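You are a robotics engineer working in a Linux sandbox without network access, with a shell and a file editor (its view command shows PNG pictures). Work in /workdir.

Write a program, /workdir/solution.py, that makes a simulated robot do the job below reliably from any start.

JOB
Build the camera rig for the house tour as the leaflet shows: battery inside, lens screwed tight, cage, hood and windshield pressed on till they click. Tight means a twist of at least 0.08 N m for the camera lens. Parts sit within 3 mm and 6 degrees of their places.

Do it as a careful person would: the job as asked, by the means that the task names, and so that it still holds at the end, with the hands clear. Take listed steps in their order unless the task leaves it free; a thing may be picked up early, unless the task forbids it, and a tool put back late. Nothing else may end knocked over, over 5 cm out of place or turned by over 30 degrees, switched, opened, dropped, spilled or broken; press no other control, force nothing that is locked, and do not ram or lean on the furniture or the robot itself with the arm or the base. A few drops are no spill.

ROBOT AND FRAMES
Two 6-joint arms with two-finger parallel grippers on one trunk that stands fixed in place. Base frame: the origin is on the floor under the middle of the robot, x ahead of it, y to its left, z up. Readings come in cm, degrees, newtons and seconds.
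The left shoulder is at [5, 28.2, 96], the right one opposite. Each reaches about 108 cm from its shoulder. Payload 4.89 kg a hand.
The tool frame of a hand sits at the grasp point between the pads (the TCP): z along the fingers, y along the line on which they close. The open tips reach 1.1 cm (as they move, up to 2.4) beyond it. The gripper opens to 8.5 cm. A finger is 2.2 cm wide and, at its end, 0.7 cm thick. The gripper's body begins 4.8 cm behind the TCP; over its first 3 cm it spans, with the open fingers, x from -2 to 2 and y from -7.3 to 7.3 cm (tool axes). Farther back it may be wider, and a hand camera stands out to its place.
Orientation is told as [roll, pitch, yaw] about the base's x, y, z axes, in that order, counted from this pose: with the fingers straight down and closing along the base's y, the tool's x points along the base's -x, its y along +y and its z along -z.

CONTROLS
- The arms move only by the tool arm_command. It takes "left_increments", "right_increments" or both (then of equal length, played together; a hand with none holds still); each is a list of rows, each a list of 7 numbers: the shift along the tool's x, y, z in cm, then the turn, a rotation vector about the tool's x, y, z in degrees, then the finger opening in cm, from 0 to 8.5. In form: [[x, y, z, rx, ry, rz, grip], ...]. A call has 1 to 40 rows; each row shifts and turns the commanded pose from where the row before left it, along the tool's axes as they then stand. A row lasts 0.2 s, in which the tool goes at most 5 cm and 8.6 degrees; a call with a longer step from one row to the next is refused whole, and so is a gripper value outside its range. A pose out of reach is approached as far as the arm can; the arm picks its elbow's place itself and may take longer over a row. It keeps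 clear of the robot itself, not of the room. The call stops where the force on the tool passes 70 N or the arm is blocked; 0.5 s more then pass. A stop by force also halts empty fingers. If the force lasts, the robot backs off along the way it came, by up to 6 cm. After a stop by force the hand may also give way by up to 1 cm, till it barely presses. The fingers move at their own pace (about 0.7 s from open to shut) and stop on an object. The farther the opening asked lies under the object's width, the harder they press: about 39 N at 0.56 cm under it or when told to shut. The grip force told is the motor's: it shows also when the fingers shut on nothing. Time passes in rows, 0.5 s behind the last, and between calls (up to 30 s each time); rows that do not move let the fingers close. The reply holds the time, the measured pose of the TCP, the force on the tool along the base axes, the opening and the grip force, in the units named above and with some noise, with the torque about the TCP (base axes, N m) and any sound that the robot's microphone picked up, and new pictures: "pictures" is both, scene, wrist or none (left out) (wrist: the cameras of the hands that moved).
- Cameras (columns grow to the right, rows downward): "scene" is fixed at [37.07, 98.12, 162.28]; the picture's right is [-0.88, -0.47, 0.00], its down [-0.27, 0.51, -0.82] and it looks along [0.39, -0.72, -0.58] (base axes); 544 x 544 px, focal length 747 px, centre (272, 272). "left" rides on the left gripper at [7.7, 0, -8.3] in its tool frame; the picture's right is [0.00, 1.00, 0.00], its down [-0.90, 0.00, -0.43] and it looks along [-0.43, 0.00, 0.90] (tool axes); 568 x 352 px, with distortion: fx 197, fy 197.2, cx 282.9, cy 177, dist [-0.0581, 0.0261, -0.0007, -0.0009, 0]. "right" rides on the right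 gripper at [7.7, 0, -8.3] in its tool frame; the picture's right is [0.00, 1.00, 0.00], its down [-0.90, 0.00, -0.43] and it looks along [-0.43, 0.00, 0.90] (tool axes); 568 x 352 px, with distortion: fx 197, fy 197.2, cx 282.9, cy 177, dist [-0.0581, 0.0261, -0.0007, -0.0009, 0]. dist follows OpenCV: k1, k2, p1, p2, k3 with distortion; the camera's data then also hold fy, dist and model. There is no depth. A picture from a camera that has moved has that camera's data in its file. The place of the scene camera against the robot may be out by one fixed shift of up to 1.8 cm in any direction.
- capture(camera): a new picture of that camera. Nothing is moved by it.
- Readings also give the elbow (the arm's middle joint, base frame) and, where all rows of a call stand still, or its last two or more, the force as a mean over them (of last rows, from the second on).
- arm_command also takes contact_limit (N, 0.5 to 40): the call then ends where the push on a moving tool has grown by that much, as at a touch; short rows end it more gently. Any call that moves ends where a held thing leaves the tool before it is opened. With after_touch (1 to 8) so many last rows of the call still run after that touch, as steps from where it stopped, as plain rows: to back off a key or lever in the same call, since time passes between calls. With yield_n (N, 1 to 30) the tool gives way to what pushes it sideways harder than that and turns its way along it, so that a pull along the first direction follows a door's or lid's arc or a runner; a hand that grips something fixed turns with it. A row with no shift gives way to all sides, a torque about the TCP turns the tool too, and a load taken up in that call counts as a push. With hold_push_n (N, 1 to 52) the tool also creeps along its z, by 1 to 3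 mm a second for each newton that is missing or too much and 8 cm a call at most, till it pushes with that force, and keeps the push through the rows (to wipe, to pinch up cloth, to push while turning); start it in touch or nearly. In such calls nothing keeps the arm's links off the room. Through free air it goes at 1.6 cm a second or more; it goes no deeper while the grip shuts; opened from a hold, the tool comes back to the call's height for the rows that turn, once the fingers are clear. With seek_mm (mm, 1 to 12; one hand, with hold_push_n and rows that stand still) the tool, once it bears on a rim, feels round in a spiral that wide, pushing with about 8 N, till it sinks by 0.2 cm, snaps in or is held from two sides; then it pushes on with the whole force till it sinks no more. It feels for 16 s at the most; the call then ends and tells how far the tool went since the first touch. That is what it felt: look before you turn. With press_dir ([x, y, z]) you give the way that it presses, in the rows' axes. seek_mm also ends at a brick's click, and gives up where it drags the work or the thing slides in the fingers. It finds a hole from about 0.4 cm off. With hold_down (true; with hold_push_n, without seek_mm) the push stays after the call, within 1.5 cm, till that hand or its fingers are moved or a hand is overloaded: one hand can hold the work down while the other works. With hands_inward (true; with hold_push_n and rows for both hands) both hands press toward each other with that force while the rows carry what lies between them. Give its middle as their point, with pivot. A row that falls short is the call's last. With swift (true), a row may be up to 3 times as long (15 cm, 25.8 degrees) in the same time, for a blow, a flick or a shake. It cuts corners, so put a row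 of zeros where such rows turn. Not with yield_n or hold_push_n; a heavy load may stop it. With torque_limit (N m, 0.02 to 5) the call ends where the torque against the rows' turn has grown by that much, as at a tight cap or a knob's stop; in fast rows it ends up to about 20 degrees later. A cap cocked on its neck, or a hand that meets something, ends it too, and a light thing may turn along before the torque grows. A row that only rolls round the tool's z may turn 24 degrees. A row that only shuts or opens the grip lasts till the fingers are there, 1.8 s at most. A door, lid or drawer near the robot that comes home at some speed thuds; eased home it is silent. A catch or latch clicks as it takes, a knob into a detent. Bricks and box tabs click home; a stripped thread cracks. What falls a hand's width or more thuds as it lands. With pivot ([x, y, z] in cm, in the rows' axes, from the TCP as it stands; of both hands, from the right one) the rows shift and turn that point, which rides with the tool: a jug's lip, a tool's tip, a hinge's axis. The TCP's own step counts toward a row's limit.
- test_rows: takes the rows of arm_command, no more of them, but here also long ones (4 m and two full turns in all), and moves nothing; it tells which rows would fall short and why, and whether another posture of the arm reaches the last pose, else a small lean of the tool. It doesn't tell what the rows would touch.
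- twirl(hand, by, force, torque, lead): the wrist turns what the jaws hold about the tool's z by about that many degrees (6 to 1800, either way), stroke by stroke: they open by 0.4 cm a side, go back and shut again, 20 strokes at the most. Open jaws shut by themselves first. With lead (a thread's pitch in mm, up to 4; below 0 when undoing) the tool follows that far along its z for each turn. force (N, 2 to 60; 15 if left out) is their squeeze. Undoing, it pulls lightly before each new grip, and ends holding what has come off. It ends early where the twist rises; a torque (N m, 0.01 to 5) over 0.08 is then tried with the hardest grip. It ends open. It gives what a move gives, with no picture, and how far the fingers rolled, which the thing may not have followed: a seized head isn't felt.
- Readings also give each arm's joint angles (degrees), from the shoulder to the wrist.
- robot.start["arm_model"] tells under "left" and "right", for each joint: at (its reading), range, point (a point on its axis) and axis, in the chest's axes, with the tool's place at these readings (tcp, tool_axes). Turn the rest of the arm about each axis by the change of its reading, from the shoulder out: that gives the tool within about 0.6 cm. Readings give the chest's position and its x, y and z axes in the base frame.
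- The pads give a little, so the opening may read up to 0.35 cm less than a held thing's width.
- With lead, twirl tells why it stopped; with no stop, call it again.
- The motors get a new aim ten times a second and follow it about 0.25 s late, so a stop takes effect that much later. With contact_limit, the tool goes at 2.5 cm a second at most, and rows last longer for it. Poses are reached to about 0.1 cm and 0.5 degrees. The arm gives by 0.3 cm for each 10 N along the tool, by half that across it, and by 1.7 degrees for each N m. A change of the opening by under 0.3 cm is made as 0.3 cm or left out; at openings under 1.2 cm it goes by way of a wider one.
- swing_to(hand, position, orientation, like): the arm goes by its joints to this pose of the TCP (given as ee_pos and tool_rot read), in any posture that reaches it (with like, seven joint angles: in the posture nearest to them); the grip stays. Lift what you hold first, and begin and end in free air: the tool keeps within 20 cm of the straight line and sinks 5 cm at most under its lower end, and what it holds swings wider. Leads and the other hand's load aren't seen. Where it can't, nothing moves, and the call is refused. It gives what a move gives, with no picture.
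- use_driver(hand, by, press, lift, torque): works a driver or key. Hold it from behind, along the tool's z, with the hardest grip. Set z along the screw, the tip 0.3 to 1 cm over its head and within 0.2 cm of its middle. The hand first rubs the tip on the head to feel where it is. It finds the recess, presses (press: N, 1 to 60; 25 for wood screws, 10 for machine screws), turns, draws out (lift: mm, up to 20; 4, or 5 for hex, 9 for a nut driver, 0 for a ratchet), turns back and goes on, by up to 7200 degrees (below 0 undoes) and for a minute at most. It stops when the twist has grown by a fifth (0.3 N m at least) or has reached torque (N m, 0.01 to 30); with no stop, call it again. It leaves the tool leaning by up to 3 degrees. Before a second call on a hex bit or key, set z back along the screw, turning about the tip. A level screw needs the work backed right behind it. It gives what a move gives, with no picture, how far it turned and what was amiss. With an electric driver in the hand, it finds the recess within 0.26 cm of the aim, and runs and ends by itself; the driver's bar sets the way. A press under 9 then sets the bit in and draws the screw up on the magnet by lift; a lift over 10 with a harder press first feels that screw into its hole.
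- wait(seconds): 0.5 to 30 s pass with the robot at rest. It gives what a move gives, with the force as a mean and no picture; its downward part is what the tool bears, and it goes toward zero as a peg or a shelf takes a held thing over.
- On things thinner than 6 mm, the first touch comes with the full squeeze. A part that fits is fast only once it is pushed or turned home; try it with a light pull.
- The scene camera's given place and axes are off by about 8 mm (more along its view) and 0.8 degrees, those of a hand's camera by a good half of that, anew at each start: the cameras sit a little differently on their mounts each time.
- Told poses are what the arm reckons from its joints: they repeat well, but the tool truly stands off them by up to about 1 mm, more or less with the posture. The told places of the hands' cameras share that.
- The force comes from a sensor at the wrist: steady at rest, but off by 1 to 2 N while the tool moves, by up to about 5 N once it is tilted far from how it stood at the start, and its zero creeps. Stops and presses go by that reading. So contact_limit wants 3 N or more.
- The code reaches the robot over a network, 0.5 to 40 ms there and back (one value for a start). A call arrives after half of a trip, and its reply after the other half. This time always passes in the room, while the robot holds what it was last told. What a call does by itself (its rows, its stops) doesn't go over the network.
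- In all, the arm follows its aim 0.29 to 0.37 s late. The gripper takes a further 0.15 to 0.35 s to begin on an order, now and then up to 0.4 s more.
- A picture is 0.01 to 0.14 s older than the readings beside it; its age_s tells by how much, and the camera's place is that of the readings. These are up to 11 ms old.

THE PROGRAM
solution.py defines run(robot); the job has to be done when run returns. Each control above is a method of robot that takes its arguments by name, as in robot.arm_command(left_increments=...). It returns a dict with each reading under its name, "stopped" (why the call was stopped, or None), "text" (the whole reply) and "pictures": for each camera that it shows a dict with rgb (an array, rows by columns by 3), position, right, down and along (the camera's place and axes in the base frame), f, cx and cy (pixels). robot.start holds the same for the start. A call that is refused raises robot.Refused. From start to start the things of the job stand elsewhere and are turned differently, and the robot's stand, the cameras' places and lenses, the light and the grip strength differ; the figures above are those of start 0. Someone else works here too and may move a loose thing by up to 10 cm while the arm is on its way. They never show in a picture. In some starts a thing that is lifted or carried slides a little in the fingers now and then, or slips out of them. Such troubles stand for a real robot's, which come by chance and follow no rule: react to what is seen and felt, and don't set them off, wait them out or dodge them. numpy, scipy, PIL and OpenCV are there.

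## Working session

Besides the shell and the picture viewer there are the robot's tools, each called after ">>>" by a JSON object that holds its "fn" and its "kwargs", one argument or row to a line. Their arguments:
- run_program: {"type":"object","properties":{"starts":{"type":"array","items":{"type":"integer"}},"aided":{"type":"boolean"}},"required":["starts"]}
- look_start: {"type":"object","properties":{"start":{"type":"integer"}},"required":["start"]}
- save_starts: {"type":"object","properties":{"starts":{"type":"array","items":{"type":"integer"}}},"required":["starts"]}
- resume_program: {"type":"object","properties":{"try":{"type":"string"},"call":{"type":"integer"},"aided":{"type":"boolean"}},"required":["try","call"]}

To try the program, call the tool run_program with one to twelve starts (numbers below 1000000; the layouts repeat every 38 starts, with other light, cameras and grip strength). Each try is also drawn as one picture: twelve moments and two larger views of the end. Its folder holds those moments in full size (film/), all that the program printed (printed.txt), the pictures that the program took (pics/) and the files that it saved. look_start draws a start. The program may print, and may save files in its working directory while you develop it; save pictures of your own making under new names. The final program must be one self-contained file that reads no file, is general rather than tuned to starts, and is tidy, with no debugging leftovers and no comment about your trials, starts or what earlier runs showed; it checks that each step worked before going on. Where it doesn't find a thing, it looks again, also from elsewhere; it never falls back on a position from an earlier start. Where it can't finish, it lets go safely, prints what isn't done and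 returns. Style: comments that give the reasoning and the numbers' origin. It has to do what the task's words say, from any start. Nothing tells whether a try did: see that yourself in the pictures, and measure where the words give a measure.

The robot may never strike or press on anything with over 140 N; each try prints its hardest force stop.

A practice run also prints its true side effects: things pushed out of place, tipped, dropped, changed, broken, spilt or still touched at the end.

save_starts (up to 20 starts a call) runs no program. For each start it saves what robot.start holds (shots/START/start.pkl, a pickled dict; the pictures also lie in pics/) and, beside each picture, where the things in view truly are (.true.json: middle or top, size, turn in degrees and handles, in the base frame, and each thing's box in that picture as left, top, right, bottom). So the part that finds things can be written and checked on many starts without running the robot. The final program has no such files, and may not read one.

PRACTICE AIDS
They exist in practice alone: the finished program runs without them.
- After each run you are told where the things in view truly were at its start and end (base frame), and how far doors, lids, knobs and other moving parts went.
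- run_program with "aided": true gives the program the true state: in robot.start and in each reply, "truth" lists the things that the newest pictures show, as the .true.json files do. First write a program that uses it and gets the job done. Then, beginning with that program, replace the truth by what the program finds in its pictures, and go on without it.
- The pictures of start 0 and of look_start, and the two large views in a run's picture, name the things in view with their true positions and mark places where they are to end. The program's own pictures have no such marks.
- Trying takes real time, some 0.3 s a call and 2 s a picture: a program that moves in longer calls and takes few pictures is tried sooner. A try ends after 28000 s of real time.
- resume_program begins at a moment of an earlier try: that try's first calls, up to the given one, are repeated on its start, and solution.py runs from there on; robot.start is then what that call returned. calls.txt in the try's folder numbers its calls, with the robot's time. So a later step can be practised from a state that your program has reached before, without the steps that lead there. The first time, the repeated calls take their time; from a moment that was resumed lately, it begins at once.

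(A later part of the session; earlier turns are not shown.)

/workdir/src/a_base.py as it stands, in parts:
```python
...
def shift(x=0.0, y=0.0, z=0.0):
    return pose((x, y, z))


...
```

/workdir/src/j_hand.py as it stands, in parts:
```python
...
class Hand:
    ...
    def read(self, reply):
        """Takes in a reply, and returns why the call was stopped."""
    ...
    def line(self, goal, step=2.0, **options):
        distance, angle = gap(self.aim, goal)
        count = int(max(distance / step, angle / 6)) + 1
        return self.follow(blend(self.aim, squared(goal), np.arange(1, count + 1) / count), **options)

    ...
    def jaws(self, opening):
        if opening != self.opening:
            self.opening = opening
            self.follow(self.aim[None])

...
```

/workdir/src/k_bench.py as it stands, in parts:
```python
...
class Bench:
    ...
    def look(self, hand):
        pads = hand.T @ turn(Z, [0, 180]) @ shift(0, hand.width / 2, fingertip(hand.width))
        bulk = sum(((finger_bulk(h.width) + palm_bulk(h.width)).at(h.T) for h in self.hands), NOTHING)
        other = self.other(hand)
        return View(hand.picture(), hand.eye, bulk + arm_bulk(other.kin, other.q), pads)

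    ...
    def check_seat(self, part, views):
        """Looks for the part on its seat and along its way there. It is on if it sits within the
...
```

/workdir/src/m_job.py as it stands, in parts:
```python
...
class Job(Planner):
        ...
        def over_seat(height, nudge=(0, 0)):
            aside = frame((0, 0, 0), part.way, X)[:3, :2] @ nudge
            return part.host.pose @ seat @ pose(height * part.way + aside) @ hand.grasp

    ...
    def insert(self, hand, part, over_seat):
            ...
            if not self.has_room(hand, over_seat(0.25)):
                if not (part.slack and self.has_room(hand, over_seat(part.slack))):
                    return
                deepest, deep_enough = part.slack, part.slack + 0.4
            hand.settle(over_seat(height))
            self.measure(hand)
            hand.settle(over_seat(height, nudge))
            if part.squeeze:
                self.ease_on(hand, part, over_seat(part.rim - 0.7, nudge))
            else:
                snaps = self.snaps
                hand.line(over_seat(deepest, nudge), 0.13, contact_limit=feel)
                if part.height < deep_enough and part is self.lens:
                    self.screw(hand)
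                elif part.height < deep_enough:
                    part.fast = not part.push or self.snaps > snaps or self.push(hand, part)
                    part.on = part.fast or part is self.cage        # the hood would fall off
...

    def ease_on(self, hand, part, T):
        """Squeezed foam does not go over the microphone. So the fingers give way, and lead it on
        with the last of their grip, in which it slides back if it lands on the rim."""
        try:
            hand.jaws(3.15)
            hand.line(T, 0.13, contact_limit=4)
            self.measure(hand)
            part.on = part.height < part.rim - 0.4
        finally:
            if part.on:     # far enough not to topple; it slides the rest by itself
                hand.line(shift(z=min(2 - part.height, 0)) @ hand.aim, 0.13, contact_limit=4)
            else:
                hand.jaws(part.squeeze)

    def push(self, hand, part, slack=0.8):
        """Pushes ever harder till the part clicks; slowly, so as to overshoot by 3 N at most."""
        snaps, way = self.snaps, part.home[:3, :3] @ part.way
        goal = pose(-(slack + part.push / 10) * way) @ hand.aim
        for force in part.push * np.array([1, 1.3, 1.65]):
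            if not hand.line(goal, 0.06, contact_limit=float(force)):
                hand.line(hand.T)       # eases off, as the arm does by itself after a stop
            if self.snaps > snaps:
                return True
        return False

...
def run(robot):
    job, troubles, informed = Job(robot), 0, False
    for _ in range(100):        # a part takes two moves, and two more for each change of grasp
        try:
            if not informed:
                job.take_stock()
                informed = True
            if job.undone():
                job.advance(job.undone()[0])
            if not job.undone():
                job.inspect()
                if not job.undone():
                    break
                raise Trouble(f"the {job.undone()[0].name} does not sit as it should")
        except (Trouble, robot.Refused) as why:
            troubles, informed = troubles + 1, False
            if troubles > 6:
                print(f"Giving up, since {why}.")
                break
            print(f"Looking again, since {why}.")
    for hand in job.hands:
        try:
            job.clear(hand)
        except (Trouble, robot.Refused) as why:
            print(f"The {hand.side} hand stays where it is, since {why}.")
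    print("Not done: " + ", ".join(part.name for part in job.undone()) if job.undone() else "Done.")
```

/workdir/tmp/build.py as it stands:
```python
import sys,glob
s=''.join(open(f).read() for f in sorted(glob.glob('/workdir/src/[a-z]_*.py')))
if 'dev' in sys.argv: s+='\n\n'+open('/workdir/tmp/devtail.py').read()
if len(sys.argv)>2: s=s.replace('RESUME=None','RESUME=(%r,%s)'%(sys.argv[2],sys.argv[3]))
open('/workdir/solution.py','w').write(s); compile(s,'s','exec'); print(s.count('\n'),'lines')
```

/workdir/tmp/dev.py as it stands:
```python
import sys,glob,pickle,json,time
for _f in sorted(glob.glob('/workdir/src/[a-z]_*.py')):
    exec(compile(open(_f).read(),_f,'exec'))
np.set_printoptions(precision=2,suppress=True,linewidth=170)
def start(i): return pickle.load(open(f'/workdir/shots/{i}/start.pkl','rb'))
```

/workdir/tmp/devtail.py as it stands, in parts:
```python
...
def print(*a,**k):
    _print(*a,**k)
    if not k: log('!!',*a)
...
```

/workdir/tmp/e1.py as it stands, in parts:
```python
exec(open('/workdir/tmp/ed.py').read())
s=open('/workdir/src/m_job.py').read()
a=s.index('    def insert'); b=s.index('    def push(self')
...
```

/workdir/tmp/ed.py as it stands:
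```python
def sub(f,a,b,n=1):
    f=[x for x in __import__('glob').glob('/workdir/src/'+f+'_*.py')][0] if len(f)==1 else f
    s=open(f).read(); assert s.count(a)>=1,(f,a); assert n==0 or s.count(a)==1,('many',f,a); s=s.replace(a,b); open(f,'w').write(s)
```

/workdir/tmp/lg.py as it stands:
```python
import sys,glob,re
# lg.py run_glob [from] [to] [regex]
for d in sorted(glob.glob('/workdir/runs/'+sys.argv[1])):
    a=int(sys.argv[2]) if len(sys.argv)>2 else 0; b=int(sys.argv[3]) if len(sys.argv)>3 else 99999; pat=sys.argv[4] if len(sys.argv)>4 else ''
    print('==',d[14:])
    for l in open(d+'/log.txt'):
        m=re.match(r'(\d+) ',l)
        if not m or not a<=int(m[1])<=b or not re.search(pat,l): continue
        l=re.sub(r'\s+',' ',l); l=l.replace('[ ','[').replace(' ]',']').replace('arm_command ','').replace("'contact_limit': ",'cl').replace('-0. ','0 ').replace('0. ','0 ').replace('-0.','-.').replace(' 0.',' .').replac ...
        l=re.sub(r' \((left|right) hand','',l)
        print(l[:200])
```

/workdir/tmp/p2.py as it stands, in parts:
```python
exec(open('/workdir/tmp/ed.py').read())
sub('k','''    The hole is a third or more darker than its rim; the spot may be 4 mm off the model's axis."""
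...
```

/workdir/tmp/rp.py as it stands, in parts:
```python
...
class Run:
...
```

```bash
cd /workdir; python tmp/lg.py '042*' 0 9999 'step|!!|>|load' | sed 's/load.*host.*rel/rel/' | cut -c1-130
```

```text
== 042_start5
0 !! trial (0, 0) 
3 rel [.27 -.13 4.25 .52 .37 -.] 
6 rel [.04 -.1 4.35 -1. .6 -.] 
8 step 2.3 3.6 (2.44, 3.2) 2.44 3.7 
10 > r {cl3} [1.6, 2.0, -5.5] [row 2] 
10 step 2.62 3.5 (3.64, 1.0) 2.68 1.4 
12 step 2.94 3.4 (3.0, .6) 2.96 1.0 
14 step 3.26 2.7 (3.28, .0) 3.28 .3 
16 rel [-.02 .3 .67 19.46 -4.08 .] 
16 !! height .67 
19 rel [-.08 -.03 .05 -.94 .33 -.] 
25 rel [.08 -.04 4.67 -1.09 .47 -.] 
25 !! trial (0.15, 0) 
28 rel [.03 .04 4.36 .22 -.14 -.] 
31 rel [0 .02 4.36 -.55 .01 .] 
33 step 2.3 3.6 (2.24, 4.4) 2.24 4.4 
35 step 2.62 3.5 (2.68, 2.0) 2.68 1.3 
37 step 2.94 3.4 (3.0, .7) 3.0 1.2 
39 step 3.26 2.7 (3.28, .1) 3.28 .2 
41 rel [-.05 .06 .76 1.18 .64 -.] 
41 !! height .76 
44 rel [-.06 .03 .06 .98 -.28 -.] 
50 rel [-.07 -.01 4.57 -2.24 1.31 .] 
50 !! trial (0, .15) 
54 rel [.03 -.08 4.26 .2 .05 -.] 
57 rel [.02 -.05 4.28 .59 .01 .] 
59 > r {cl3} [1.7, 2.1, -4.5] [row 7] 
59 step 2.3 3.6 (2.24, 4.1) 2.24 4.1 
61 step 2.62 3.5 (2.72, 2.5) 2.68 2.5 
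63 step 2.94 3.4 (3.0, 1.5) 3.0 .7 
65 step 3.26 2.7 (3.28, .0) 3.28 .9 
67 rel [-.03 .09 .35 7.46 -2.59 .] 
67 !! height .35 
70 rel [0 0 .1 .49 -.48 .] 
76 rel [.18 -.08 4.51 -.11 -.94 .] 
76 !! trial (-.2, -.2) 
79 rel [.02 -.15 4.33 -.61 -.36 -.] 
82 rel [-.04 -.1 4.29 .04 .51 -.] 
84 > r {cl3} [1.7, 2.1, -5.3] [row 8] 
84 step 2.3 3.6 (2.36, 3.5) 2.36 3.4 
86 step 2.62 3.5 (2.68, .9) 2.68 1.4 
88 step 2.94 3.4 (3.04, 1.3) 3.0 .6 
90 step 3.26 2.7 (3.32, .3) 3.32 .0 
92 rel [-.04 .09 2.76 9.21 -3.05 .] 
92 !! height 2.76 
95 rel [-.13 -.13 .66 15.14 -5.6 -.] 
101 rel [.17 .56 3.81 -4.86 1.61 .] 
101 !! trial (0.35, 0) 
104 rel [-.01 -.12 4.18 -1.82 .93 .] 
107 rel [-.05 -.14 4.24 -.26 .07 .] 
109 step 2.3 3.6 (2.32, 3.7) 2.32 4.1 
111 step 2.62 3.5 (2.64, .2) 2.64 .1 
113 step 2.94 3.4 (2.92, .1) 2.92 .1 
115 step 3.26 2.7 (3.25, .1) 3.25 .0 
117 rel [.39 -.19 .46 -.51 -.93 -.] 
117 !! height .46 
120 rel [.38 -.15 .18 -.64 -.91 .] 
123 > r {} [1.6, 2.0, -6.2] [row 9): the held thing left the tool; the commanded pose is now the measured one] 
125 > r {} [1.6, 2.7, -5.9] [row 1): the held thing left the tool; the commanded pose is now the measured one] 
128 rel [-.04 0 2.64 -.17 -.32 -.] 
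128 !! trial (0, -.35) 
131 rel [0 -.11 4.16 -.74 .23 .] 
134 rel [.03 -.04 4.41 1.21 -.49 .] 
136 step 2.3 3.6 (2.44, 3.2) 2.44 3.2 
138 step 2.62 3.5 (2.68, 1.2) 2.56 .0 
140 step 2.94 3.4 (2.96, .1) 2.96 .1 
142 step 3.26 2.7 (3.28, .2) 3.28 .0 
144 rel [.07 .43 .88 25.02 -8.5 .] 
144 !! height .88 
147 rel [-.04 .01 .04 .64 -.56 -.] 
153 rel [-.04 -.16 4.26 -3.69 1.31 -.] 
153 !! trial (0, .5) 
156 rel [-.15 .24 4.34 -.76 .45 -.] 
159 rel [0 -.15 4.31 -.25 .26 -.] 
161 step 2.3 3.6 (2.24, 4.6) 2.24 4.6 
163 step 2.62 3.5 (2.72, 2.2) 2.72 2.2 
165 step 2.94 3.4 (3.0, .5) 3.0 1.0 
167 step 3.26 2.7 (3.32, .3) 3.32 .5 
169 rel [.09 .78 1.88 .46 -.38 -.] 
169 !! height 1.88 
172 rel [.16 .89 1.94 .68 -.48 -.] 
176 > r {} [1.5, 2.2, -5.8] [row 1): the held thing left the tool; the commanded pose is now the measured one] 
179 rel [-.09 -.34 4.3 -.29 .38 -.] 
179 !! calls 179 244s cpu 47s 
```

```bash
cd /workdir; cat > tmp/p3.py <<'E'
exec(open('/workdir/tmp/ed.py').read())
s=open('/workdir/src/m_job.py').read()
a=s.index('    def ease_on'); b=s.index('    def push(')
s=s[:a]+'''    def ease_on(self, hand, part):
        """Squeezed foam does not go over the microphone, and it drops out of jaws that ease their
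        grip. So it is stood on the tip first, and led down as the jaws give way step by step."""
        at_rim = shift(z=part.rim - part.height) @ hand.aim
        for opening, depth in ((part.squeeze, 0.3), (2.62, 0.4), (2.94, 0.5), (3.26, 1.2)):
            hand.jaws(opening)
            hand.line(shift(z=-depth) @ at_rim, 0.1, contact_limit=3)
        self.check_seat(part, [self.look(h) for h in self.hands])
        part.on = part.on and part.height < part.rim - 0.7
        if not part.on:     # it has stayed on the tip, while the jaws slid down it
            hand.line(at_rim, 0.3)
            hand.jaws(part.squeeze)

'''+s[b:]
open('/workdir/src/m_job.py','w').write(s)
sub('m','self.ease_on(hand, part, over_seat(part.rim - 0.7, nudge))','self.ease_on(hand, part)')
E
python tmp/p3.py; python tmp/build.py dev
```

```text
2534 lines
```

>>> {"fn": "run_program", "kwargs": {
  "starts": [49,54,60,64,72,74]
}}

```text
start 49: the program ran to its end; ended at 1394 s after 615 calls; force stops 0; side effects: none; picture: runs/043_start49/film.png
truly, at the start (base frame, cm): tripod grip middle [73.3, -2.4, 79.0], turned 51.0 degrees; battery pack middle [67.1, 25.7, 75.2], turned -135.0 degrees; video camera middle [71.2, 19.3, 76.4], turned 47.0 degrees; video light middle [99.3, -38.4, 78.0], turned 11.0 degrees; light filter middle [80.6, -43.0, 77.4], turned -91.0 degrees; microphone middle [87.8, -26.3, 78.8], turned -110.0 degrees; camera cage middle [95.9, 16.7, 77.4], turned 58.0 degrees; camera lens middle [77.8, -28.6, 76.3], turned 75.0 degrees; lens hood middle [71.9, -43.7, 75.0], turned -5.0 degrees; foam windshield middle [94.6, -52.3, 75.7], turned 1.0 degrees; parts board middle [87.8, -35.7, 75.2], turned -91.0 degrees
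truly, at the end (base frame, cm): tripod grip middle [79.8, 0.3, 79.0], turned -90.0 degrees; video camera middle [77.5, 0.3, 89.0], turned -89.0 degrees; video light middle [77.5, -6.6, 89.4], turned -90.0 degrees; light filter middle [76.6, -6.6, 91.4], turned 90.0 degrees; microphone middle [77.6, 6.9, 90.3], turned 28.0 degrees; camera cage middle [77.7, 0.3, 85.4], turned -89.0 degrees; camera lens middle [74.6, 0.3, 89.6], turned 91.0 degrees; lens hood middle [72.7, 0.3, 89.6], turned 91.0 degrees; foam windshield middle [77.6, 6.9, 93.3], turned -103.0 degrees
Looking again, since the tripod is no longer where it was.
Looking again, since the filter has slipped out of the right hand.
Looking again, since the windshield has slipped out of the right hand.
Looking again, since the windshield has slipped out of the right hand.
Looking again, since the windshield had to be drawn into the open.
Done.
calls 615 1305s cpu 235s

start 54: the program ran to its end; ended at 787 s after 339 calls; force stops 0; side effects: none; picture: runs/043_start54/film.png
truly, at the start (base frame, cm): tripod grip middle [82.7, 3.7, 79.0], turned -95.0 degrees; battery pack middle [69.3, 47.3, 74.9], turned 11.0 degrees; video camera middle [69.5, 34.8, 76.6], turned 89.0 degrees; video light middle [81.2, -23.0, 78.0], turned 127.0 degrees; light filter middle [73.9, -33.0, 77.4], turned -90.0 degrees; microphone middle [82.4, -12.3, 78.0], turned 106.0 degrees; camera cage middle [84.9, 24.9, 77.4], turned -10.0 degrees; camera lens middle [65.6, -12.9, 75.5], turned 86.0 degrees; lens hood middle [92.0, -18.0, 75.8], turned 148.0 degrees; foam windshield middle [63.8, -24.5, 75.7], turned 90.0 degrees; parts board middle [79.4, 30.5, 75.0], turned -89.0 degrees; parts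 board middle [81.0, -25.5, 75.2], turned -90.0 degrees
truly, at the end (base frame, cm): tripod grip middle [79.0, 0.1, 79.0], turned -91.0 degrees; video camera middle [76.7, 0.2, 89.0], turned -91.0 degrees; video light middle [76.5, -6.7, 89.4], turned -92.0 degrees; light filter middle [75.5, -6.6, 91.4], turned 88.0 degrees; microphone middle [77.1, 6.9, 90.3], turned 84.0 degrees; camera cage middle [76.9, 0.2, 85.4], turned -91.0 degrees; camera lens middle [73.8, 0.2, 89.6], turned 89.0 degrees; lens hood middle [71.9, 0.3, 89.6], turned -91.0 degrees; foam windshield middle [77.1, 6.9, 93.3], turned -20.0 degrees
Done.
calls 339 825s cpu 134s

start 60: the program ran to its end; ended at 861 s after 363 calls; force stops 0; side effects: none; picture: runs/043_start60/film.png
truly, at the start (base frame, cm): tripod grip middle [81.2, -0.3, 79.0], turned -109.0 degrees; battery pack middle [74.8, 30.0, 77.9], turned -108.0 degrees; video camera middle [73.5, 36.9, 76.6], turned -108.0 degrees; video light middle [67.1, -37.8, 78.0], turned -135.0 degrees; light filter middle [71.9, -34.5, 77.4], turned -94.0 degrees; microphone middle [94.8, -11.8, 75.1], turned 175.0 degrees; camera cage middle [66.7, 20.0, 76.6], turned -109.0 degrees; camera lens middle [66.1, -25.4, 76.0], turned 174.0 degrees; lens hood middle [86.1, -17.2, 75.8], turned -124.0 degrees; foam windshield middle [80.0, -10.6, 75.7], turned 6.0 degrees; parts board middle [79.5, -27.4, 75.2], turned -94.0 degrees; parts board middle [79.4, 32.5, 75.0], turned -108.0 degrees
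truly, at the end (base frame, cm): tripod grip middle [78.8, 0.3, 79.0], turned -91.0 degrees; video camera middle [76.5, 0.4, 89.0], turned -91.0 degrees; video light middle [76.4, -6.6, 89.4], turned -89.0 degrees; light filter middle [75.4, -6.6, 91.4], turned -89.0 degrees; microphone middle [76.8, 7.0, 90.3], turned 24.0 degrees; camera cage middle [76.7, 0.3, 85.4], turned -91.0 degrees; camera lens middle [73.7, 0.4, 89.6], turned -91.0 degrees; lens hood middle [71.8, 0.5, 89.6], turned -91.0 degrees; foam windshield middle [76.8, 7.0, 93.3], turned -13.0 degrees; parts board middle [79.4, 32.5, 75.0], turned -108.0 degrees
Done.
calls 363 896s cpu 150s

start 64: the program ran to its end; ended at 777 s after 330 calls; force stops 0; side effects: none; picture: runs/043_start64/film.png
truly, at the start (base frame, cm): tripod grip middle [87.3, 5.6, 79.0], turned -35.0 degrees; battery pack middle [77.8, 33.8, 77.9], turned -30.0 degrees; video camera middle [92.3, 49.9, 76.4], turned -164.0 degrees; video light middle [86.7, -17.9, 78.0], turned -170.0 degrees; light filter middle [78.4, -27.2, 77.4], turned -100.0 degrees; microphone middle [104.5, -17.3, 78.0], turned -180.0 degrees; camera cage middle [91.0, 25.0, 77.4], turned 152.0 degrees; camera lens middle [79.7, -18.0, 76.3], turned 117.0 degrees; lens hood middle [75.4, -10.7, 75.6], turned -75.0 degrees; foam windshield middle [96.7, -26.1, 77.6], turned -4.0 degrees; parts board middle [86.7, -21.1, 75.2], turned -100.0 degrees
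truly, at the end (base frame, cm): tripod grip middle [84.6, 5.3, 79.0], turned -89.0 degrees; video camera middle [82.3, 5.3, 89.0], turned -89.0 degrees; video light middle [82.4, -1.6, 89.4], turned -89.0 degrees; light filter middle [81.4, -1.6, 91.4], turned 91.0 degrees; microphone middle [82.5, 11.9, 90.3], turned -125.0 degrees; camera cage middle [82.5, 5.2, 85.4], turned -89.0 degrees; camera lens middle [79.5, 5.2, 89.6], turned -89.0 degrees; lens hood middle [77.6, 5.2, 89.6], turned -89.0 degrees; foam windshield middle [82.5, 11.9, 93.3], turned 59.0 degrees
Done.
calls 330 802s cpu 126s

start 72: the program ran to its end; ended at 869 s after 358 calls; force stops 0; side effects: none; picture: runs/043_start72/film.png
truly, at the start (base frame, cm): tripod grip middle [81.0, 9.0, 79.0], turned 38.0 degrees; battery pack middle [71.2, 43.0, 77.9], turned 67.0 degrees; video camera middle [72.3, 24.7, 75.8], turned 1.0 degrees; video light middle [86.5, -33.0, 78.0], turned 107.0 degrees; light filter middle [72.0, -29.9, 77.4], turned -94.0 degrees; microphone middle [96.0, -25.1, 78.0], turned -89.0 degrees; camera cage middle [91.5, 48.1, 77.4], turned -40.0 degrees; camera lens middle [70.1, -12.0, 76.3], turned 84.0 degrees; lens hood middle [75.5, -19.8, 75.8], turned -176.0 degrees; foam windshield middle [96.2, -20.5, 75.7], turned -91.0 degrees; parts board middle [79.6, -22.9, 75.2], turned -94.0 degrees; parts board middle [83.5, 41.1, 75.0], turned -82.0 degrees
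truly, at the end (base frame, cm): tripod grip middle [78.6, 0.4, 79.0], turned -89.0 degrees; video camera middle [76.3, 0.4, 89.0], turned -89.0 degrees; video light middle [76.4, -6.5, 89.4], turned -90.0 degrees; light filter middle [75.4, -6.5, 91.4], turned 90.0 degrees; microphone middle [76.5, 7.0, 90.3], turned -27.0 degrees; camera cage middle [76.5, 0.3, 85.4], turned -89.0 degrees; camera lens middle [73.5, 0.4, 89.6], turned 91.0 degrees; lens hood middle [71.6, 0.3, 89.6], turned 91.0 degrees; foam windshield middle [76.5, 7.0, 93.3], turned -164.0 degrees; parts board middle [83.5, 41.1, 75.0], turned -82.0 degrees
Done.
calls 358 876s cpu 141s

start 74: the program ran to its end; ended at 840 s after 335 calls; force stops 0; side effects: none; picture: runs/043_start74/film.png
truly, at the start (base frame, cm): tripod grip middle [72.3, -2.6, 79.0], turned 104.0 degrees; battery pack middle [73.0, 24.5, 77.9], turned -83.0 degrees; video camera middle [66.9, 18.2, 76.2], turned -179.0 degrees; video light middle [82.8, -21.2, 78.0], turned -15.0 degrees; light filter middle [75.4, -37.0, 77.4], turned -86.0 degrees; microphone middle [66.4, -33.1, 78.0], turned 153.0 degrees; camera cage middle [88.6, 30.6, 77.4], turned 113.0 degrees; camera lens middle [75.6, -22.7, 76.3], turned -174.0 degrees; lens hood middle [66.0, -43.4, 75.0], turned 66.0 degrees; foam windshield middle [65.2, -24.8, 75.7], turned 100.0 degrees
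truly, at the end (base frame, cm): tripod grip middle [78.7, 0.1, 79.0], turned -90.0 degrees; video camera middle [76.4, 0.1, 89.0], turned -90.0 degrees; video light middle [76.4, -6.8, 89.4], turned -90.0 degrees; light filter middle [75.4, -6.8, 91.4], turned -90.0 degrees; microphone middle [76.7, 6.7, 90.3], turned -173.0 degrees; camera cage middle [76.6, 0.1, 85.4], turned -90.0 degrees; camera lens middle [73.6, 0.1, 89.6], turned -90.0 degrees; lens hood middle [71.7, 0.1, 89.6], turned -90.0 degrees; foam windshield middle [76.7, 6.7, 93.3], turned -50.0 degrees
Done.
calls 335 854s cpu 132s
```

```bash
cd /workdir; python tmp/lg.py '043_start49' 395 615 | grep -v SEATED | sed 's/host.*rel/rel/' | cut -c1-150
```

```text
== 043_start49
428 find windshield .74 [96.08 -52.18 75.63] [-.11 .99 .06] 
428 plan windshield right w3.4 lean 14 final 962s 
431 confirm [-.03 0 .04 1.16 1.16 1.05] .68 
435 closed windshield 2.5 
436 plan windshield right held final 977s 
437 > r {} [.2, -.7, 2.1] [heard: thud, row 19): the held thing left the tool; the commanded pose is now the measured one] 
438 !! Looking again, since the windshield has slipped out of the right hand. 
479 find windshield .82 [102.72 -15.64 75.61] [.1 .99 .03] 
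482 > r {cl4} [1.0, .0, 1.6] [row 30] 
485 !! Looking again, since the windshield had to be drawn into the open. 
538 find windshield .78 [101.38 -16.05 75.65] [-.18 .98 .01] 
538 plan windshield right w3.4 lean 20 (rest, array([89.7 , -15.9 , 75.69]), array([., -1., .])) 1166s 
542 confirm [-.04 0 .04 .53 -3.13 5.67] .68 
546 closed windshield 2.46 
547 plan windshield right held (rest, array([89.7 , -15.9 , 75.69]), array([-.5 , .87, .])) 1186s 
549 load [.09 -.21 -.06 -2.76 -1.25 .01] .63 
551 > r {cl3.5} [1.2, .8, .9] [row 8] 
554 plan windshield right w3.4 lean 30 final 1201s 
557 confirm [.11 .08 .21 .73 .65 .1] .92 
561 closed windshield 2.5 
562 plan windshield right held final 1213s 
570 load [.19 -.14 -.35 -3.03 -2.21 .29] .70 rel [.19 -.14 6.68 -3.24 -2.51 .] 
573 load [-.09 .11 -.09 2.71 2.12 .26] .82 rel [-.12 .1 4.3 2.67 1.77 -.] 
575 at [.03 -.03 3.65 -.13 -.39 .] 
577 at [.04 -.01 3.53 -.04 -.34 .] 
579 at [.04 -.01 3.5 -.15 -.35 .] 
581 at [.05 -.01 2.67 -.13 -.39 .] 
596 > l {cl9.0} [1.1, -.3, 1.4] [heard: snap, row 22] 
615 !! Done. 
615 !! calls 615 1305s cpu 235s 
```

View /workdir/runs/043_start49/film.png

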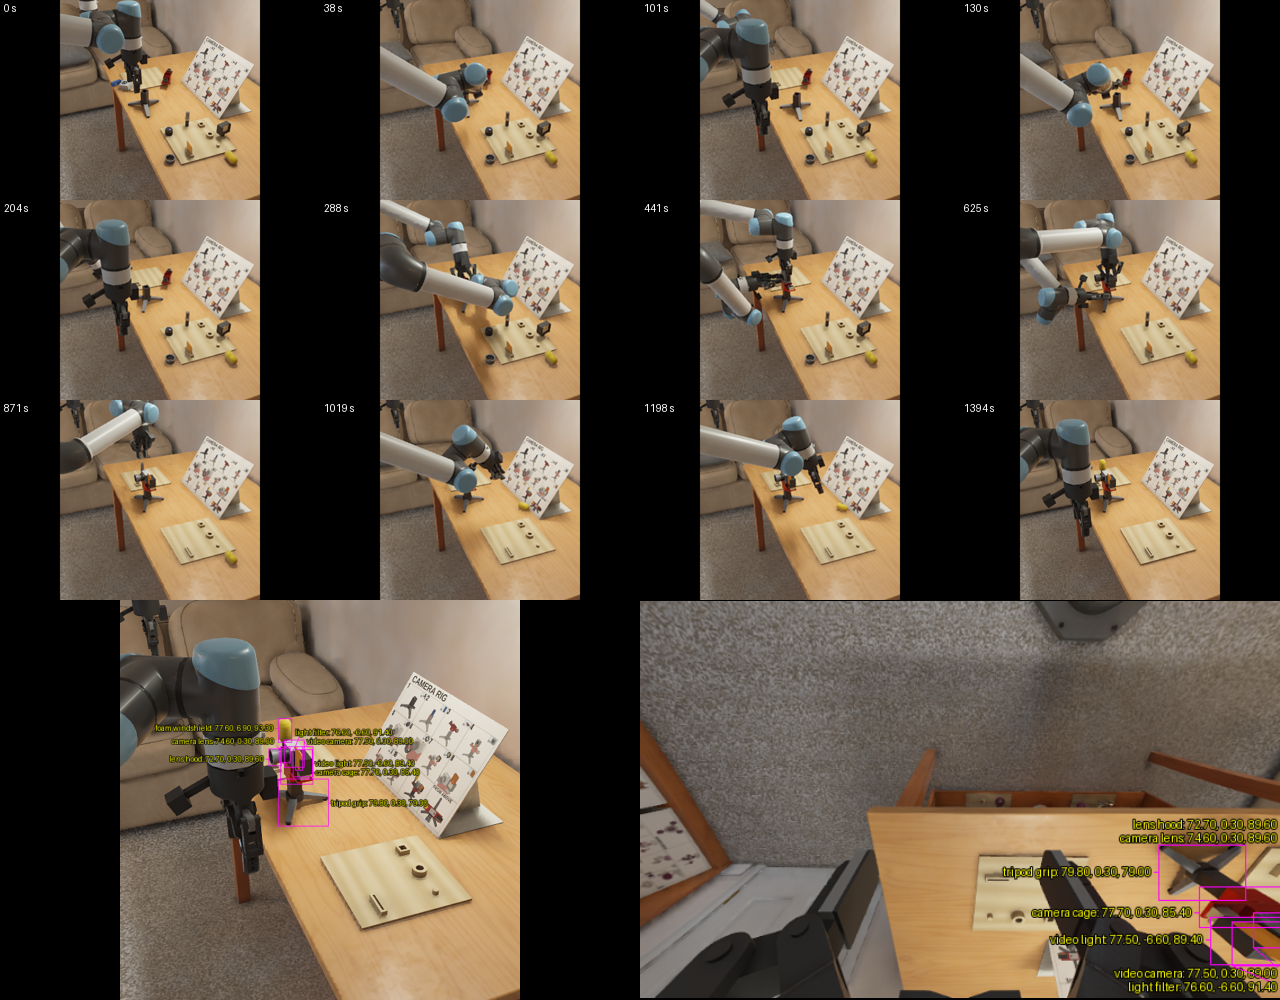

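```bash
cd /workdir; python tmp/lg.py '043_start49' 365 395 | grep -v SEATED | sed 's/host.*rel/rel/' | cut -c1-150; cat > tmp/t60.py <<'E'
exec(open('/workdir/tmp/rp.py').read())
R=Run(sys.argv[1])
for n in range(int(sys.argv[2]),int(sys.argv[3])+1):
    name,k,c=R.rec[n]
    if name=='arm_command':
        s='left' if 'left_increments' in k else 'right'
        print(n,s,len(k[s+'_increments']),k[s+'_increments'][-1][6],c[s+'_ee_pos'],c[s+'_tool_rot'],c[s+'_width'],c[s+'_gripper_force'],c[s+'_contact_force'],c['t'],(c['stopped'] or '')[:70])
E
python tmp/t60.py 043_start49 376 388; python tmp/t60.py 043_start49 433 438; grep -c "left the tool" runs/043*/log.txt
```

```text
== 043_start49
367 plan windshield right w3.4 lean 16 final 862s 
373 confirm [.06 -.02 .12 -.04 -1.82 1.29] .67 
377 closed windshield 2.5 
378 > r {cl15} [1.3, .8, .5] [row 5): the held thing left the tool; the commanded pose is now the measured one] 
379 !! Looking again, since the windshield has slipped out of the right hand. 
376 right 4 4.779999999999999 [94.1, -52.69, 77.25] [11.4, 11.2, -89.9] 4.76 0.0 [0.8, 0.7, 0.8] 887.1 
377 right 1 2.3 [94.1, -52.7, 77.24] [11.4, 11.2, -89.9] 2.5 4.0 [0.8, 0.4, 1.2] 888.5 
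378 right 5 2.3 [94.09, -52.69, 80.26] [11.4, 11.1, -89.9] 2.3 0.1 [1.3, 0.8, 0.5] 890.4 stopped in row 5 (right hand): the held thing left the tool; the comma
379 right 5 2.3 [94.11, -52.68, 85.24] [11.4, 11.1, -89.9] 2.3 0.1 [1.4, 0.5, 0.4] 893.0 
380 right 15 2.3 [52.0, -52.0, 104.0] [0.1, -0.2, -0.1] 2.3 0.1 [1.3, 1.0, 1.4] 896.6 
381 left 9 8.5 [73.88, 36.74, 96.42] [2.7, -17.1, 0.5] 8.5 0.1 [0.9, -0.7, -0.3] 899.1 
382 left 1 8.5 [73.89, 36.75, 96.39] [2.7, -17.1, 0.6] 8.5 0.1 [1.0, -0.8, -0.7] 899.9 
384 left 9 8.5 [66.74, 13.01, 98.59] [12.4, -28.3, 3.6] 8.5 0.0 [2.0, -1.5, 0.1] 902.4 
385 left 1 8.5 [66.75, 13.02, 98.58] [12.4, -28.3, 3.6] 8.5 0.1 [1.9, -1.0, 0.0] 903.2 
387 left 18 8.5 [67.79, 18.82, 93.5] [-28.3, 45.6, 82.3] 8.5 0.1 [1.5, -1.9, -2.4] 907.5 
388 left 1 8.5 [67.79, 18.82, 93.49] [-28.3, 45.6, 82.3] 8.5 0.2 [1.5, -2.1, -2.4] 908.3 
433 right 10 4.779999999999999 [95.63, -52.66, 78.02] [8.7, 12.5, -95.7] 4.8 0.0 [0.1, -0.5, 1.4] 1009.7 
434 right 3 4.779999999999999 [95.79, -52.53, 77.41] [8.7, 12.5, -95.7] 4.8 0.1 [0.2, 0.4, 1.2] 1010.9 
435 right 1 2.3 [95.78, -52.53, 77.43] [8.7, 12.5, -95.7] 2.5 4.7 [-0.3, 0.1, 1.6] 1012.3 
436 right 5 2.3 [95.81, -52.54, 80.35] [8.7, 12.5, -95.7] 2.46 3.1 [0.2, 0.0, 0.5] 1014.2 
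437 right 32 2.3 [85.49, -22.07, 100.52] [34.0, -27.4, -38.4] 2.26 0.0 [0.2, -0.7, 2.1] 1019.1 stopped in row 19 (right hand): the held thing left the tool; the comm
438 right 5 2.3 [85.5, -22.11, 105.58] [34.1, -27.3, -38.4] 2.26 0.1 [-0.1, 0.0, 1.4] 1021.8 
runs/043_start49/log.txt:3
runs/043_start54/log.txt:0
runs/043_start60/log.txt:0
runs/043_start64/log.txt:0
runs/043_start72/log.txt:0
runs/043_start74/log.txt:0
```

```bash
cd /workdir; cat runs/0{32,37,41,43}*/log.txt | grep -oE "closed [a-z]+" | sort | uniq -c;  grep -oE "the [a-z]+ has slipped" runs/0{32,37,41,43}*/log.txt | sed 's/runs.//; s/.log.txt:the//; s/has slipped//' | awk '{a[$1]=a[$1]" "$2} END{for(k in a) print k,a[k]}' | sort; grep -l windshield runs/0[12]*/printed.txt
```

```text
     41 closed battery
     28 closed cage
     90 closed camera
     26 closed filter
     25 closed hood
     40 closed lens
     28 closed light
     27 closed microphone
     32 closed tripod
     29 closed windshield
032_start0  battery
032_start5  battery filter
032_start7  windshield
037_start24  battery battery battery filter
037_start30  battery camera
037_start37  cage
041_start25  battery
041_start26  windshield
041_start29  windshield
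041_start34  windshield
041_start35  battery cage
041_start39  camera microphone
043_start49  filter windshield windshield
runs/024_start20/printed.txt
runs/025_start20/printed.txt
runs/026_start20/printed.txt
runs/029_start10/printed.txt
```

```bash
cd /workdir; python - <<'E'
exec(open('/workdir/tmp/ed.py').read())
sub('m','if troubles > 6:','if troubles > 12:')
E
python tmp/build.py dev; df -h /workdir | tail -1; du -sh runs
```

```text
2534 lines
/dev/vda        252G  3.7G   78G   5% /
2.1G	runs
```

>>> {"fn": "run_program", "kwargs": {
  "starts": [76,77,78,79,80,83]
}}

```text
start 76: the program ran to its end; ended at 975 s after 432 calls; force stops 0; side effects: none; picture: runs/044_start76/film.png
truly, at the start (base frame, cm): tripod grip middle [86.8, 2.1, 79.0], turned 171.0 degrees; battery pack middle [85.2, 19.5, 77.9], turned -178.0 degrees; video camera middle [73.5, 27.3, 76.6], turned -30.0 degrees; video light middle [86.6, -27.7, 78.0], turned -104.0 degrees; light filter middle [76.2, -37.8, 77.4], turned -100.0 degrees; microphone middle [91.3, -41.8, 78.8], turned -21.0 degrees; camera cage middle [93.0, 33.6, 77.4], turned 111.0 degrees; camera lens middle [68.9, -34.7, 75.7], turned 88.0 degrees; lens hood middle [98.2, -32.3, 75.5], turned 140.0 degrees; foam windshield middle [75.5, -24.9, 77.6], turned -68.0 degrees; parts board middle [85.7, 29.8, 75.0], turned -82.0 degrees
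truly, at the end (base frame, cm): tripod grip middle [79.6, 0.3, 79.0], turned -89.0 degrees; video camera middle [77.3, 0.2, 89.0], turned -89.0 degrees; video light middle [77.4, -6.7, 89.4], turned -89.0 degrees; light filter middle [76.4, -6.7, 91.4], turned -89.0 degrees; microphone middle [77.3, 6.9, 90.3], turned -141.0 degrees; camera cage middle [77.5, 0.2, 85.4], turned -89.0 degrees; camera lens middle [74.4, 0.2, 89.6], turned -89.0 degrees; lens hood middle [72.5, 0.1, 89.6], turned -89.0 degrees; foam windshield middle [77.3, 6.9, 93.3], turned -29.0 degrees
Looking again, since something is in the way of setting the tripod down.
Looking again, since the fingers did not close on the windshield as they should.
Done.
calls 432 1002s cpu 157s

start 77: the program ran to its end; ended at 1008 s after 420 calls; force stops 0; side effects: none; picture: runs/044_start77/film.png
truly, at the start (base frame, cm): tripod grip middle [84.2, -0.8, 79.0], turned -24.0 degrees; battery pack middle [75.6, 18.8, 77.9], turned 176.0 degrees; video camera middle [72.5, 38.8, 76.3], turned 13.0 degrees; video light middle [101.2, -29.3, 77.2], turned -160.0 degrees; light filter middle [77.2, -39.8, 77.4], turned -78.0 degrees; microphone middle [101.8, -36.5, 75.1], turned 100.0 degrees; camera cage middle [84.7, 21.3, 77.4], turned 85.0 degrees; camera lens middle [80.2, -26.3, 76.3], turned -14.0 degrees; lens hood middle [89.8, -40.8, 75.8], turned -167.0 degrees; foam windshield middle [90.8, -19.8, 77.6], turned -165.0 degrees; parts board middle [82.6, -30.9, 75.2], turned -78.0 degrees
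truly, at the end (base frame, cm): tripod grip middle [79.7, 0.2, 79.0], turned -90.0 degrees; video camera middle [77.4, 0.2, 89.0], turned -90.0 degrees; video light middle [77.4, -6.7, 89.4], turned -89.0 degrees; light filter middle [76.5, -6.7, 91.4], turned -89.0 degrees; microphone middle [77.6, 6.9, 90.3], turned -3.0 degrees; camera cage middle [77.6, 0.2, 85.4], turned -90.0 degrees; camera lens middle [74.5, 0.2, 89.6], turned 90.0 degrees; lens hood middle [72.6, 0.1, 89.6], turned 90.0 degrees; foam windshield middle [77.6, 6.9, 93.3], turned -17.0 degrees
truly, parts that move: green mailer left front ear turns from 90 (shut) to 0 (open) degrees: -0 at the start, -0 to -0 on the way, -0 at the end
Looking again, since the camera has slipped out of the left hand.
Done.
calls 420 1027s cpu 157s

start 78: the program ran to its end; ended at 1269 s after 553 calls; force stops 0; side effects: none; picture: runs/044_start78/film.png
truly, at the start (base frame, cm): tripod grip middle [79.7, -3.8, 79.0], turned -165.0 degrees; battery pack middle [80.2, 12.7, 77.9], turned 111.0 degrees; video camera middle [72.2, 34.0, 76.5], turned 92.0 degrees; video light middle [65.8, -24.4, 77.2], turned 2.0 degrees; light filter middle [74.7, -41.8, 77.4], turned -94.0 degrees; microphone middle [98.5, -43.8, 75.1], turned 82.0 degrees; camera cage middle [94.7, 21.8, 77.1], turned -147.0 degrees; camera lens middle [87.8, -32.9, 76.3], turned -169.0 degrees; lens hood middle [86.5, -23.4, 75.8], turned -21.0 degrees; foam windshield middle [94.0, -26.5, 77.6], turned -66.0 degrees; parts board middle [82.3, -34.8, 75.2], turned -94.0 degrees; parts board middle [79.8, 21.3, 75.0], turned -88.0 degrees
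truly, at the end (base frame, cm): tripod grip middle [76.8, -1.9, 79.0], turned -89.0 degrees; video camera middle [74.5, -1.9, 89.0], turned -89.0 degrees; video light middle [74.6, -8.8, 89.4], turned -89.0 degrees; light filter middle [73.6, -8.8, 91.4], turned -89.0 degrees; microphone middle [74.6, 4.7, 90.3], turned 44.0 degrees; camera cage middle [74.7, -2.0, 85.4], turned -89.0 degrees; camera lens middle [71.7, -2.0, 89.6], turned -89.0 degrees; lens hood middle [69.7, -2.0, 89.6], turned -89.0 degrees; foam windshield middle [74.6, 4.7, 93.3], turned 58.0 degrees
Looking again, since something is in the way of setting the microphone down.
Looking again, since the microphone has slipped out of the right hand.
Looking again, since the microphone and the cage are not seen as they should be.
Looking again, since the microphone has slipped out of the left hand.
Done.
calls 553 1229s cpu 197s

start 79: the program ran to its end; ended at 2065 s after 960 calls; force stops 0; side effects: none; picture: runs/044_start79/film.png
truly, at the start (base frame, cm): tripod grip middle [80.0, 9.9, 79.0], turned -9.0 degrees; battery pack middle [94.0, 38.6, 77.9], turned -5.0 degrees; video camera middle [78.3, 51.8, 76.6], turned -127.0 degrees; video light middle [96.8, -8.7, 78.0], turned 73.0 degrees; light filter middle [78.9, -23.0, 77.4], turned -90.0 degrees; microphone middle [89.3, -14.5, 78.8], turned -38.0 degrees; camera cage middle [78.5, 42.7, 77.4], turned 167.0 degrees; camera lens middle [82.0, -9.0, 76.3], turned -151.0 degrees; lens hood middle [74.8, -6.2, 75.8], turned -175.0 degrees; foam windshield middle [100.6, -15.2, 76.9], turned -180.0 degrees; parts board middle [86.0, -15.5, 75.2], turned -90.0 degrees
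truly, at the end (base frame, cm): tripod grip middle [79.9, 11.5, 79.0], turned -89.0 degrees; video camera middle [77.6, 11.4, 89.0], turned -89.0 degrees; video light middle [77.7, 4.6, 89.4], turned -89.0 degrees; light filter middle [88.1, -6.8, 74.9], turned 140.0 degrees; microphone middle [89.3, -14.5, 78.8], turned -38.0 degrees; camera cage middle [77.8, 11.4, 85.4], turned -89.0 degrees; camera lens middle [74.8, 11.4, 89.6], turned 91.0 degrees; lens hood middle [72.9, 11.3, 89.6], turned 91.0 degrees; foam windshield middle [100.6, -15.2, 76.9], turned -180.0 degrees; parts board middle [83.8, 42.7, 75.0], turned -105.0 degrees
Looking again, since the battery has slipped out of the left hand.
Looking again, since the filter has slipped out of the right hand.
Looking again, since the filter had to be drawn into the open.
Looking again, since the filter had to be drawn into the open.
Looking again, since the fingers did not close on the filter as they should.
Looking again, since the fingers did not close on the filter as they should.
Looking again, since the fingers did not close on the filter as they should.
Looking again, since the fingers did not close on the filter as they should.
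Looking again, since the fingers did not close on the filter as they should.
Looking again, since the filter had to be drawn into the open.
Looking again, since the filter had to be drawn into the open.
Looking again, since the filter had to be drawn into the open.
Giving up, since the filter had to be drawn into the open.
Not done: filter, microphone, windshield
calls 960 1852s cpu 292s

start 80: the program ran to its end; ended at 938 s after 411 calls; force stops 0; side effects: none; picture: runs/044_start80/film.png
truly, at the start (base frame, cm): tripod grip middle [82.2, 4.0, 79.0], turned -37.0 degrees; battery pack middle [76.0, 14.3, 75.2], turned -100.0 degrees; video camera middle [70.6, 37.9, 76.4], turned 15.0 degrees; video light middle [89.8, -17.9, 78.0], turned 29.0 degrees; light filter middle [82.2, -37.4, 77.4], turned -82.0 degrees; microphone middle [96.0, -26.1, 78.8], turned -172.0 degrees; camera cage middle [84.8, 28.9, 77.4], turned 27.0 degrees; camera lens middle [101.2, -21.3, 75.9], turned 0.0 degrees; lens hood middle [75.3, -21.1, 75.8], turned -80.0 degrees; foam windshield middle [97.5, -12.6, 76.9], turned 93.0 degrees; parts board middle [84.3, 30.6, 75.0], turned -95.0 degrees
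truly, at the end (base frame, cm): tripod grip middle [79.8, 0.1, 79.0], turned -89.0 degrees; video camera middle [77.5, 0.1, 89.0], turned -89.0 degrees; video light middle [77.6, -6.8, 89.4], turned -89.0 degrees; light filter middle [76.6, -6.7, 91.4], turned -89.0 degrees; microphone middle [77.7, 6.8, 90.3], turned -95.0 degrees; camera cage middle [77.7, 0.1, 85.4], turned -89.0 degrees; camera lens middle [74.7, 0.0, 89.6], turned -89.0 degrees; lens hood middle [72.8, 0.0, 89.6], turned -89.0 degrees; foam windshield middle [77.7, 6.8, 93.3], turned 101.0 degrees
Looking again, since the hood has slipped out of the right hand.
Done.
calls 411 974s cpu 155s

start 83: the program ran to its end; ended at 1970 s after 875 calls; force stops 0; side effects: none; picture: runs/044_start83/film.png
truly, at the start (base frame, cm): tripod grip middle [79.0, 2.7, 79.0], turned 130.0 degrees; battery pack middle [91.5, 28.6, 77.9], turned -148.0 degrees; video camera middle [79.5, 19.2, 76.6], turned -74.0 degrees; video light middle [93.5, -27.4, 78.0], turned 104.0 degrees; light filter middle [75.5, -34.1, 77.4], turned -90.0 degrees; microphone middle [66.6, -20.8, 78.0], turned -6.0 degrees; camera cage middle [78.2, 47.4, 76.0], turned -156.0 degrees; camera lens middle [87.0, -31.4, 76.3], turned 163.0 degrees; lens hood middle [81.8, -39.1, 75.7], turned 102.0 degrees; foam windshield middle [67.0, -13.2, 76.9], turned -168.0 degrees; parts board middle [79.0, 31.2, 75.0], turned -85.0 degrees
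truly, at the end (base frame, cm): tripod grip middle [77.4, 1.4, 79.0], turned -99.0 degrees; video camera middle [75.1, 1.8, 89.0], turned -99.0 degrees; video light middle [74.0, -5.0, 89.4], turned -99.0 degrees; light filter middle [73.0, -4.9, 91.4], turned -99.0 degrees; microphone middle [76.4, 8.3, 90.3], turned -5.0 degrees; camera cage middle [75.3, 1.7, 85.4], turned -99.0 degrees; camera lens middle [72.3, 2.3, 89.6], turned 81.0 degrees; lens hood middle [70.4, 2.6, 89.6], turned -99.0 degrees; foam windshield middle [76.5, 4.8, 93.4], turned -175.0 degrees
Looking again, since the light and the cage are not seen as they should be.
Looking again, since the windshield has slipped out of the left hand.
Looking again, since the windshield is not found.
Looking again, since the windshield is not found.
Looking again, since the windshield is not found.
Looking again, since the windshield is not found.
Looking again, since the windshield is not found.
Looking again, since the windshield is not found.
Looking again, since the windshield is not found.
Looking again, since the windshield is not found.
Looking again, since the windshield is not found.
Looking again, since the windshield is not found.
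Giving up, since the windshield is not found.
Not done: windshield
calls 875 2054s cpu 390s
```

```bash
cd /workdir; python tmp/lg.py '044_start83' 0 9999 '!!'|head -4; python tmp/lg.py '044_start83' 360 440 | grep -v SEATED | sed 's/host.*rel/rel/' | cut -c1-150 | head -40;  python tmp/lg.py '044_start79' 300 960 '!!|filter|confirm|>' | grep -v SEATED | cut -c1-150
```

```text
== 044_start83
238 !! Looking again, since the light and the cage are not seen as they should be. 
379 !! Looking again, since the windshield has slipped out of the left hand. 
430 !! Looking again, since the windshield is not found. 
== 044_start83
361 load [-.39 .62 -1.51 -16.84 -9.47 .07] .47 rel [-.61 .66 5.53 -16.66 -9.42 -.] 
365 load [-.1 .21 -.98 16.73 8.95 -.14] .72 rel [-.08 .18 3.41 16.86 8.89 -.] 
368 at [-.03 -.08 3.62 -.4 .01 .] 
370 at [-.04 -.07 3.54 -.4 .01 .] 
372 at [-.03 -.05 3.46 -.4 .01 .] 
374 at [-.05 -.07 2.67 -.4 .01 .] 
379 !! Looking again, since the windshield has slipped out of the left hand. 
430 find windshield .00 [131.77 61.07 76.23] [.09 .93 .34] 
430 !! Looking again, since the windshield is not found. 
== 044_start79
300 plan filter right w0.3 lean 3 final 680s 
304 confirm [.01 -.06 -.01 .31 .08 -.76] .84 
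308 closed filter .28 
309 plan filter right held final 694s 
310 > r {} [.0, .3, 1.0] [heard: thud, row 17): the held thing left the tool; the commanded pose is now the measured one] 
311 !! Looking again, since the filter has slipped out of the right hand. 
363 find filter .66 [89.5 -8.47 75.96] [.2 .95 -.22] 
369 !! Looking again, since the filter had to be drawn into the open. 
419 find filter .66 [89.5 -8.5 75.97] [.2 .95 -.22] 
425 !! Looking again, since the filter had to be drawn into the open. 
470 find filter .68 [89.51 -8.47 75.98] [-.2 .95 .22] 
470 plan filter right w4.6 lean 18 final 987s 
473 confirm [.01 -.01 -.02 .35 -.94 -.17] .68 
478 > r {cl3.5} [-.3, .1, .5] [row 11] 
485 !! Looking again, since the fingers did not close on the filter as they should. 
532 plan filter right w4.6 lean 16 final 1078s 
535 confirm [.01 0 -.01 .14 -.98 -.15] .59 
539 > r {cl3.5} [-.4, .0, 1.1] [row 10] 
546 !! Looking again, since the fingers did not close on the filter as they should. 
597 plan filter right w4.6 lean 15 final 1159s 
600 confirm [0 0 0 .07 -.23 .26] .66 
604 > r {cl3.5} [.1, -.3, 1.3] [row 7] 
611 !! Looking again, since the fingers did not close on the filter as they should. 
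662 plan filter right w4.6 lean 14 final 1253s 
665 confirm [.02 -.01 .03 .47 -.98 .08] .67 
669 > r {cl3.5} [-.4, -.6, .9] [row 9] 
676 !! Looking again, since the fingers did not close on the filter as they should. 
724 plan filter right w4.6 lean 17 final 1340s 
727 confirm [0 .01 0 .18 .32 -.32] .74 
732 > r {cl3.5} [-.2, -.1, 1.0] [row 4] 
739 !! Looking again, since the fingers did not close on the filter as they should. 
792 > r {cl4} [.4, .4, 3.1] [row 28] 
795 !! Looking again, since the filter had to be drawn into the open. 
842 find filter .74 [88.06 -6.93 74.79] [-.1 .99 -.03] 
845 > r {cl4} [.2, .1, 3.1] [row 29] 
848 !! Looking again, since the filter had to be drawn into the open. 
896 find filter .79 [88.04 -6.97 74.98] [-.02 1. .02] 
899 > r {cl4} [.5, .3, 3.2] [row 29] 
902 !! Looking again, since the filter had to be drawn into the open. 
951 find filter .73 [88.09 -6.89 74.91] [.02 1. -.03] 
954 > r {cl4} [-.1, .2, 2.2] [row 28] 
957 !! Giving up, since the filter had to be drawn into the open. 
960 !! Not done: filter, microphone, windshield 
960 !! calls 960 1852s cpu 292s 
```

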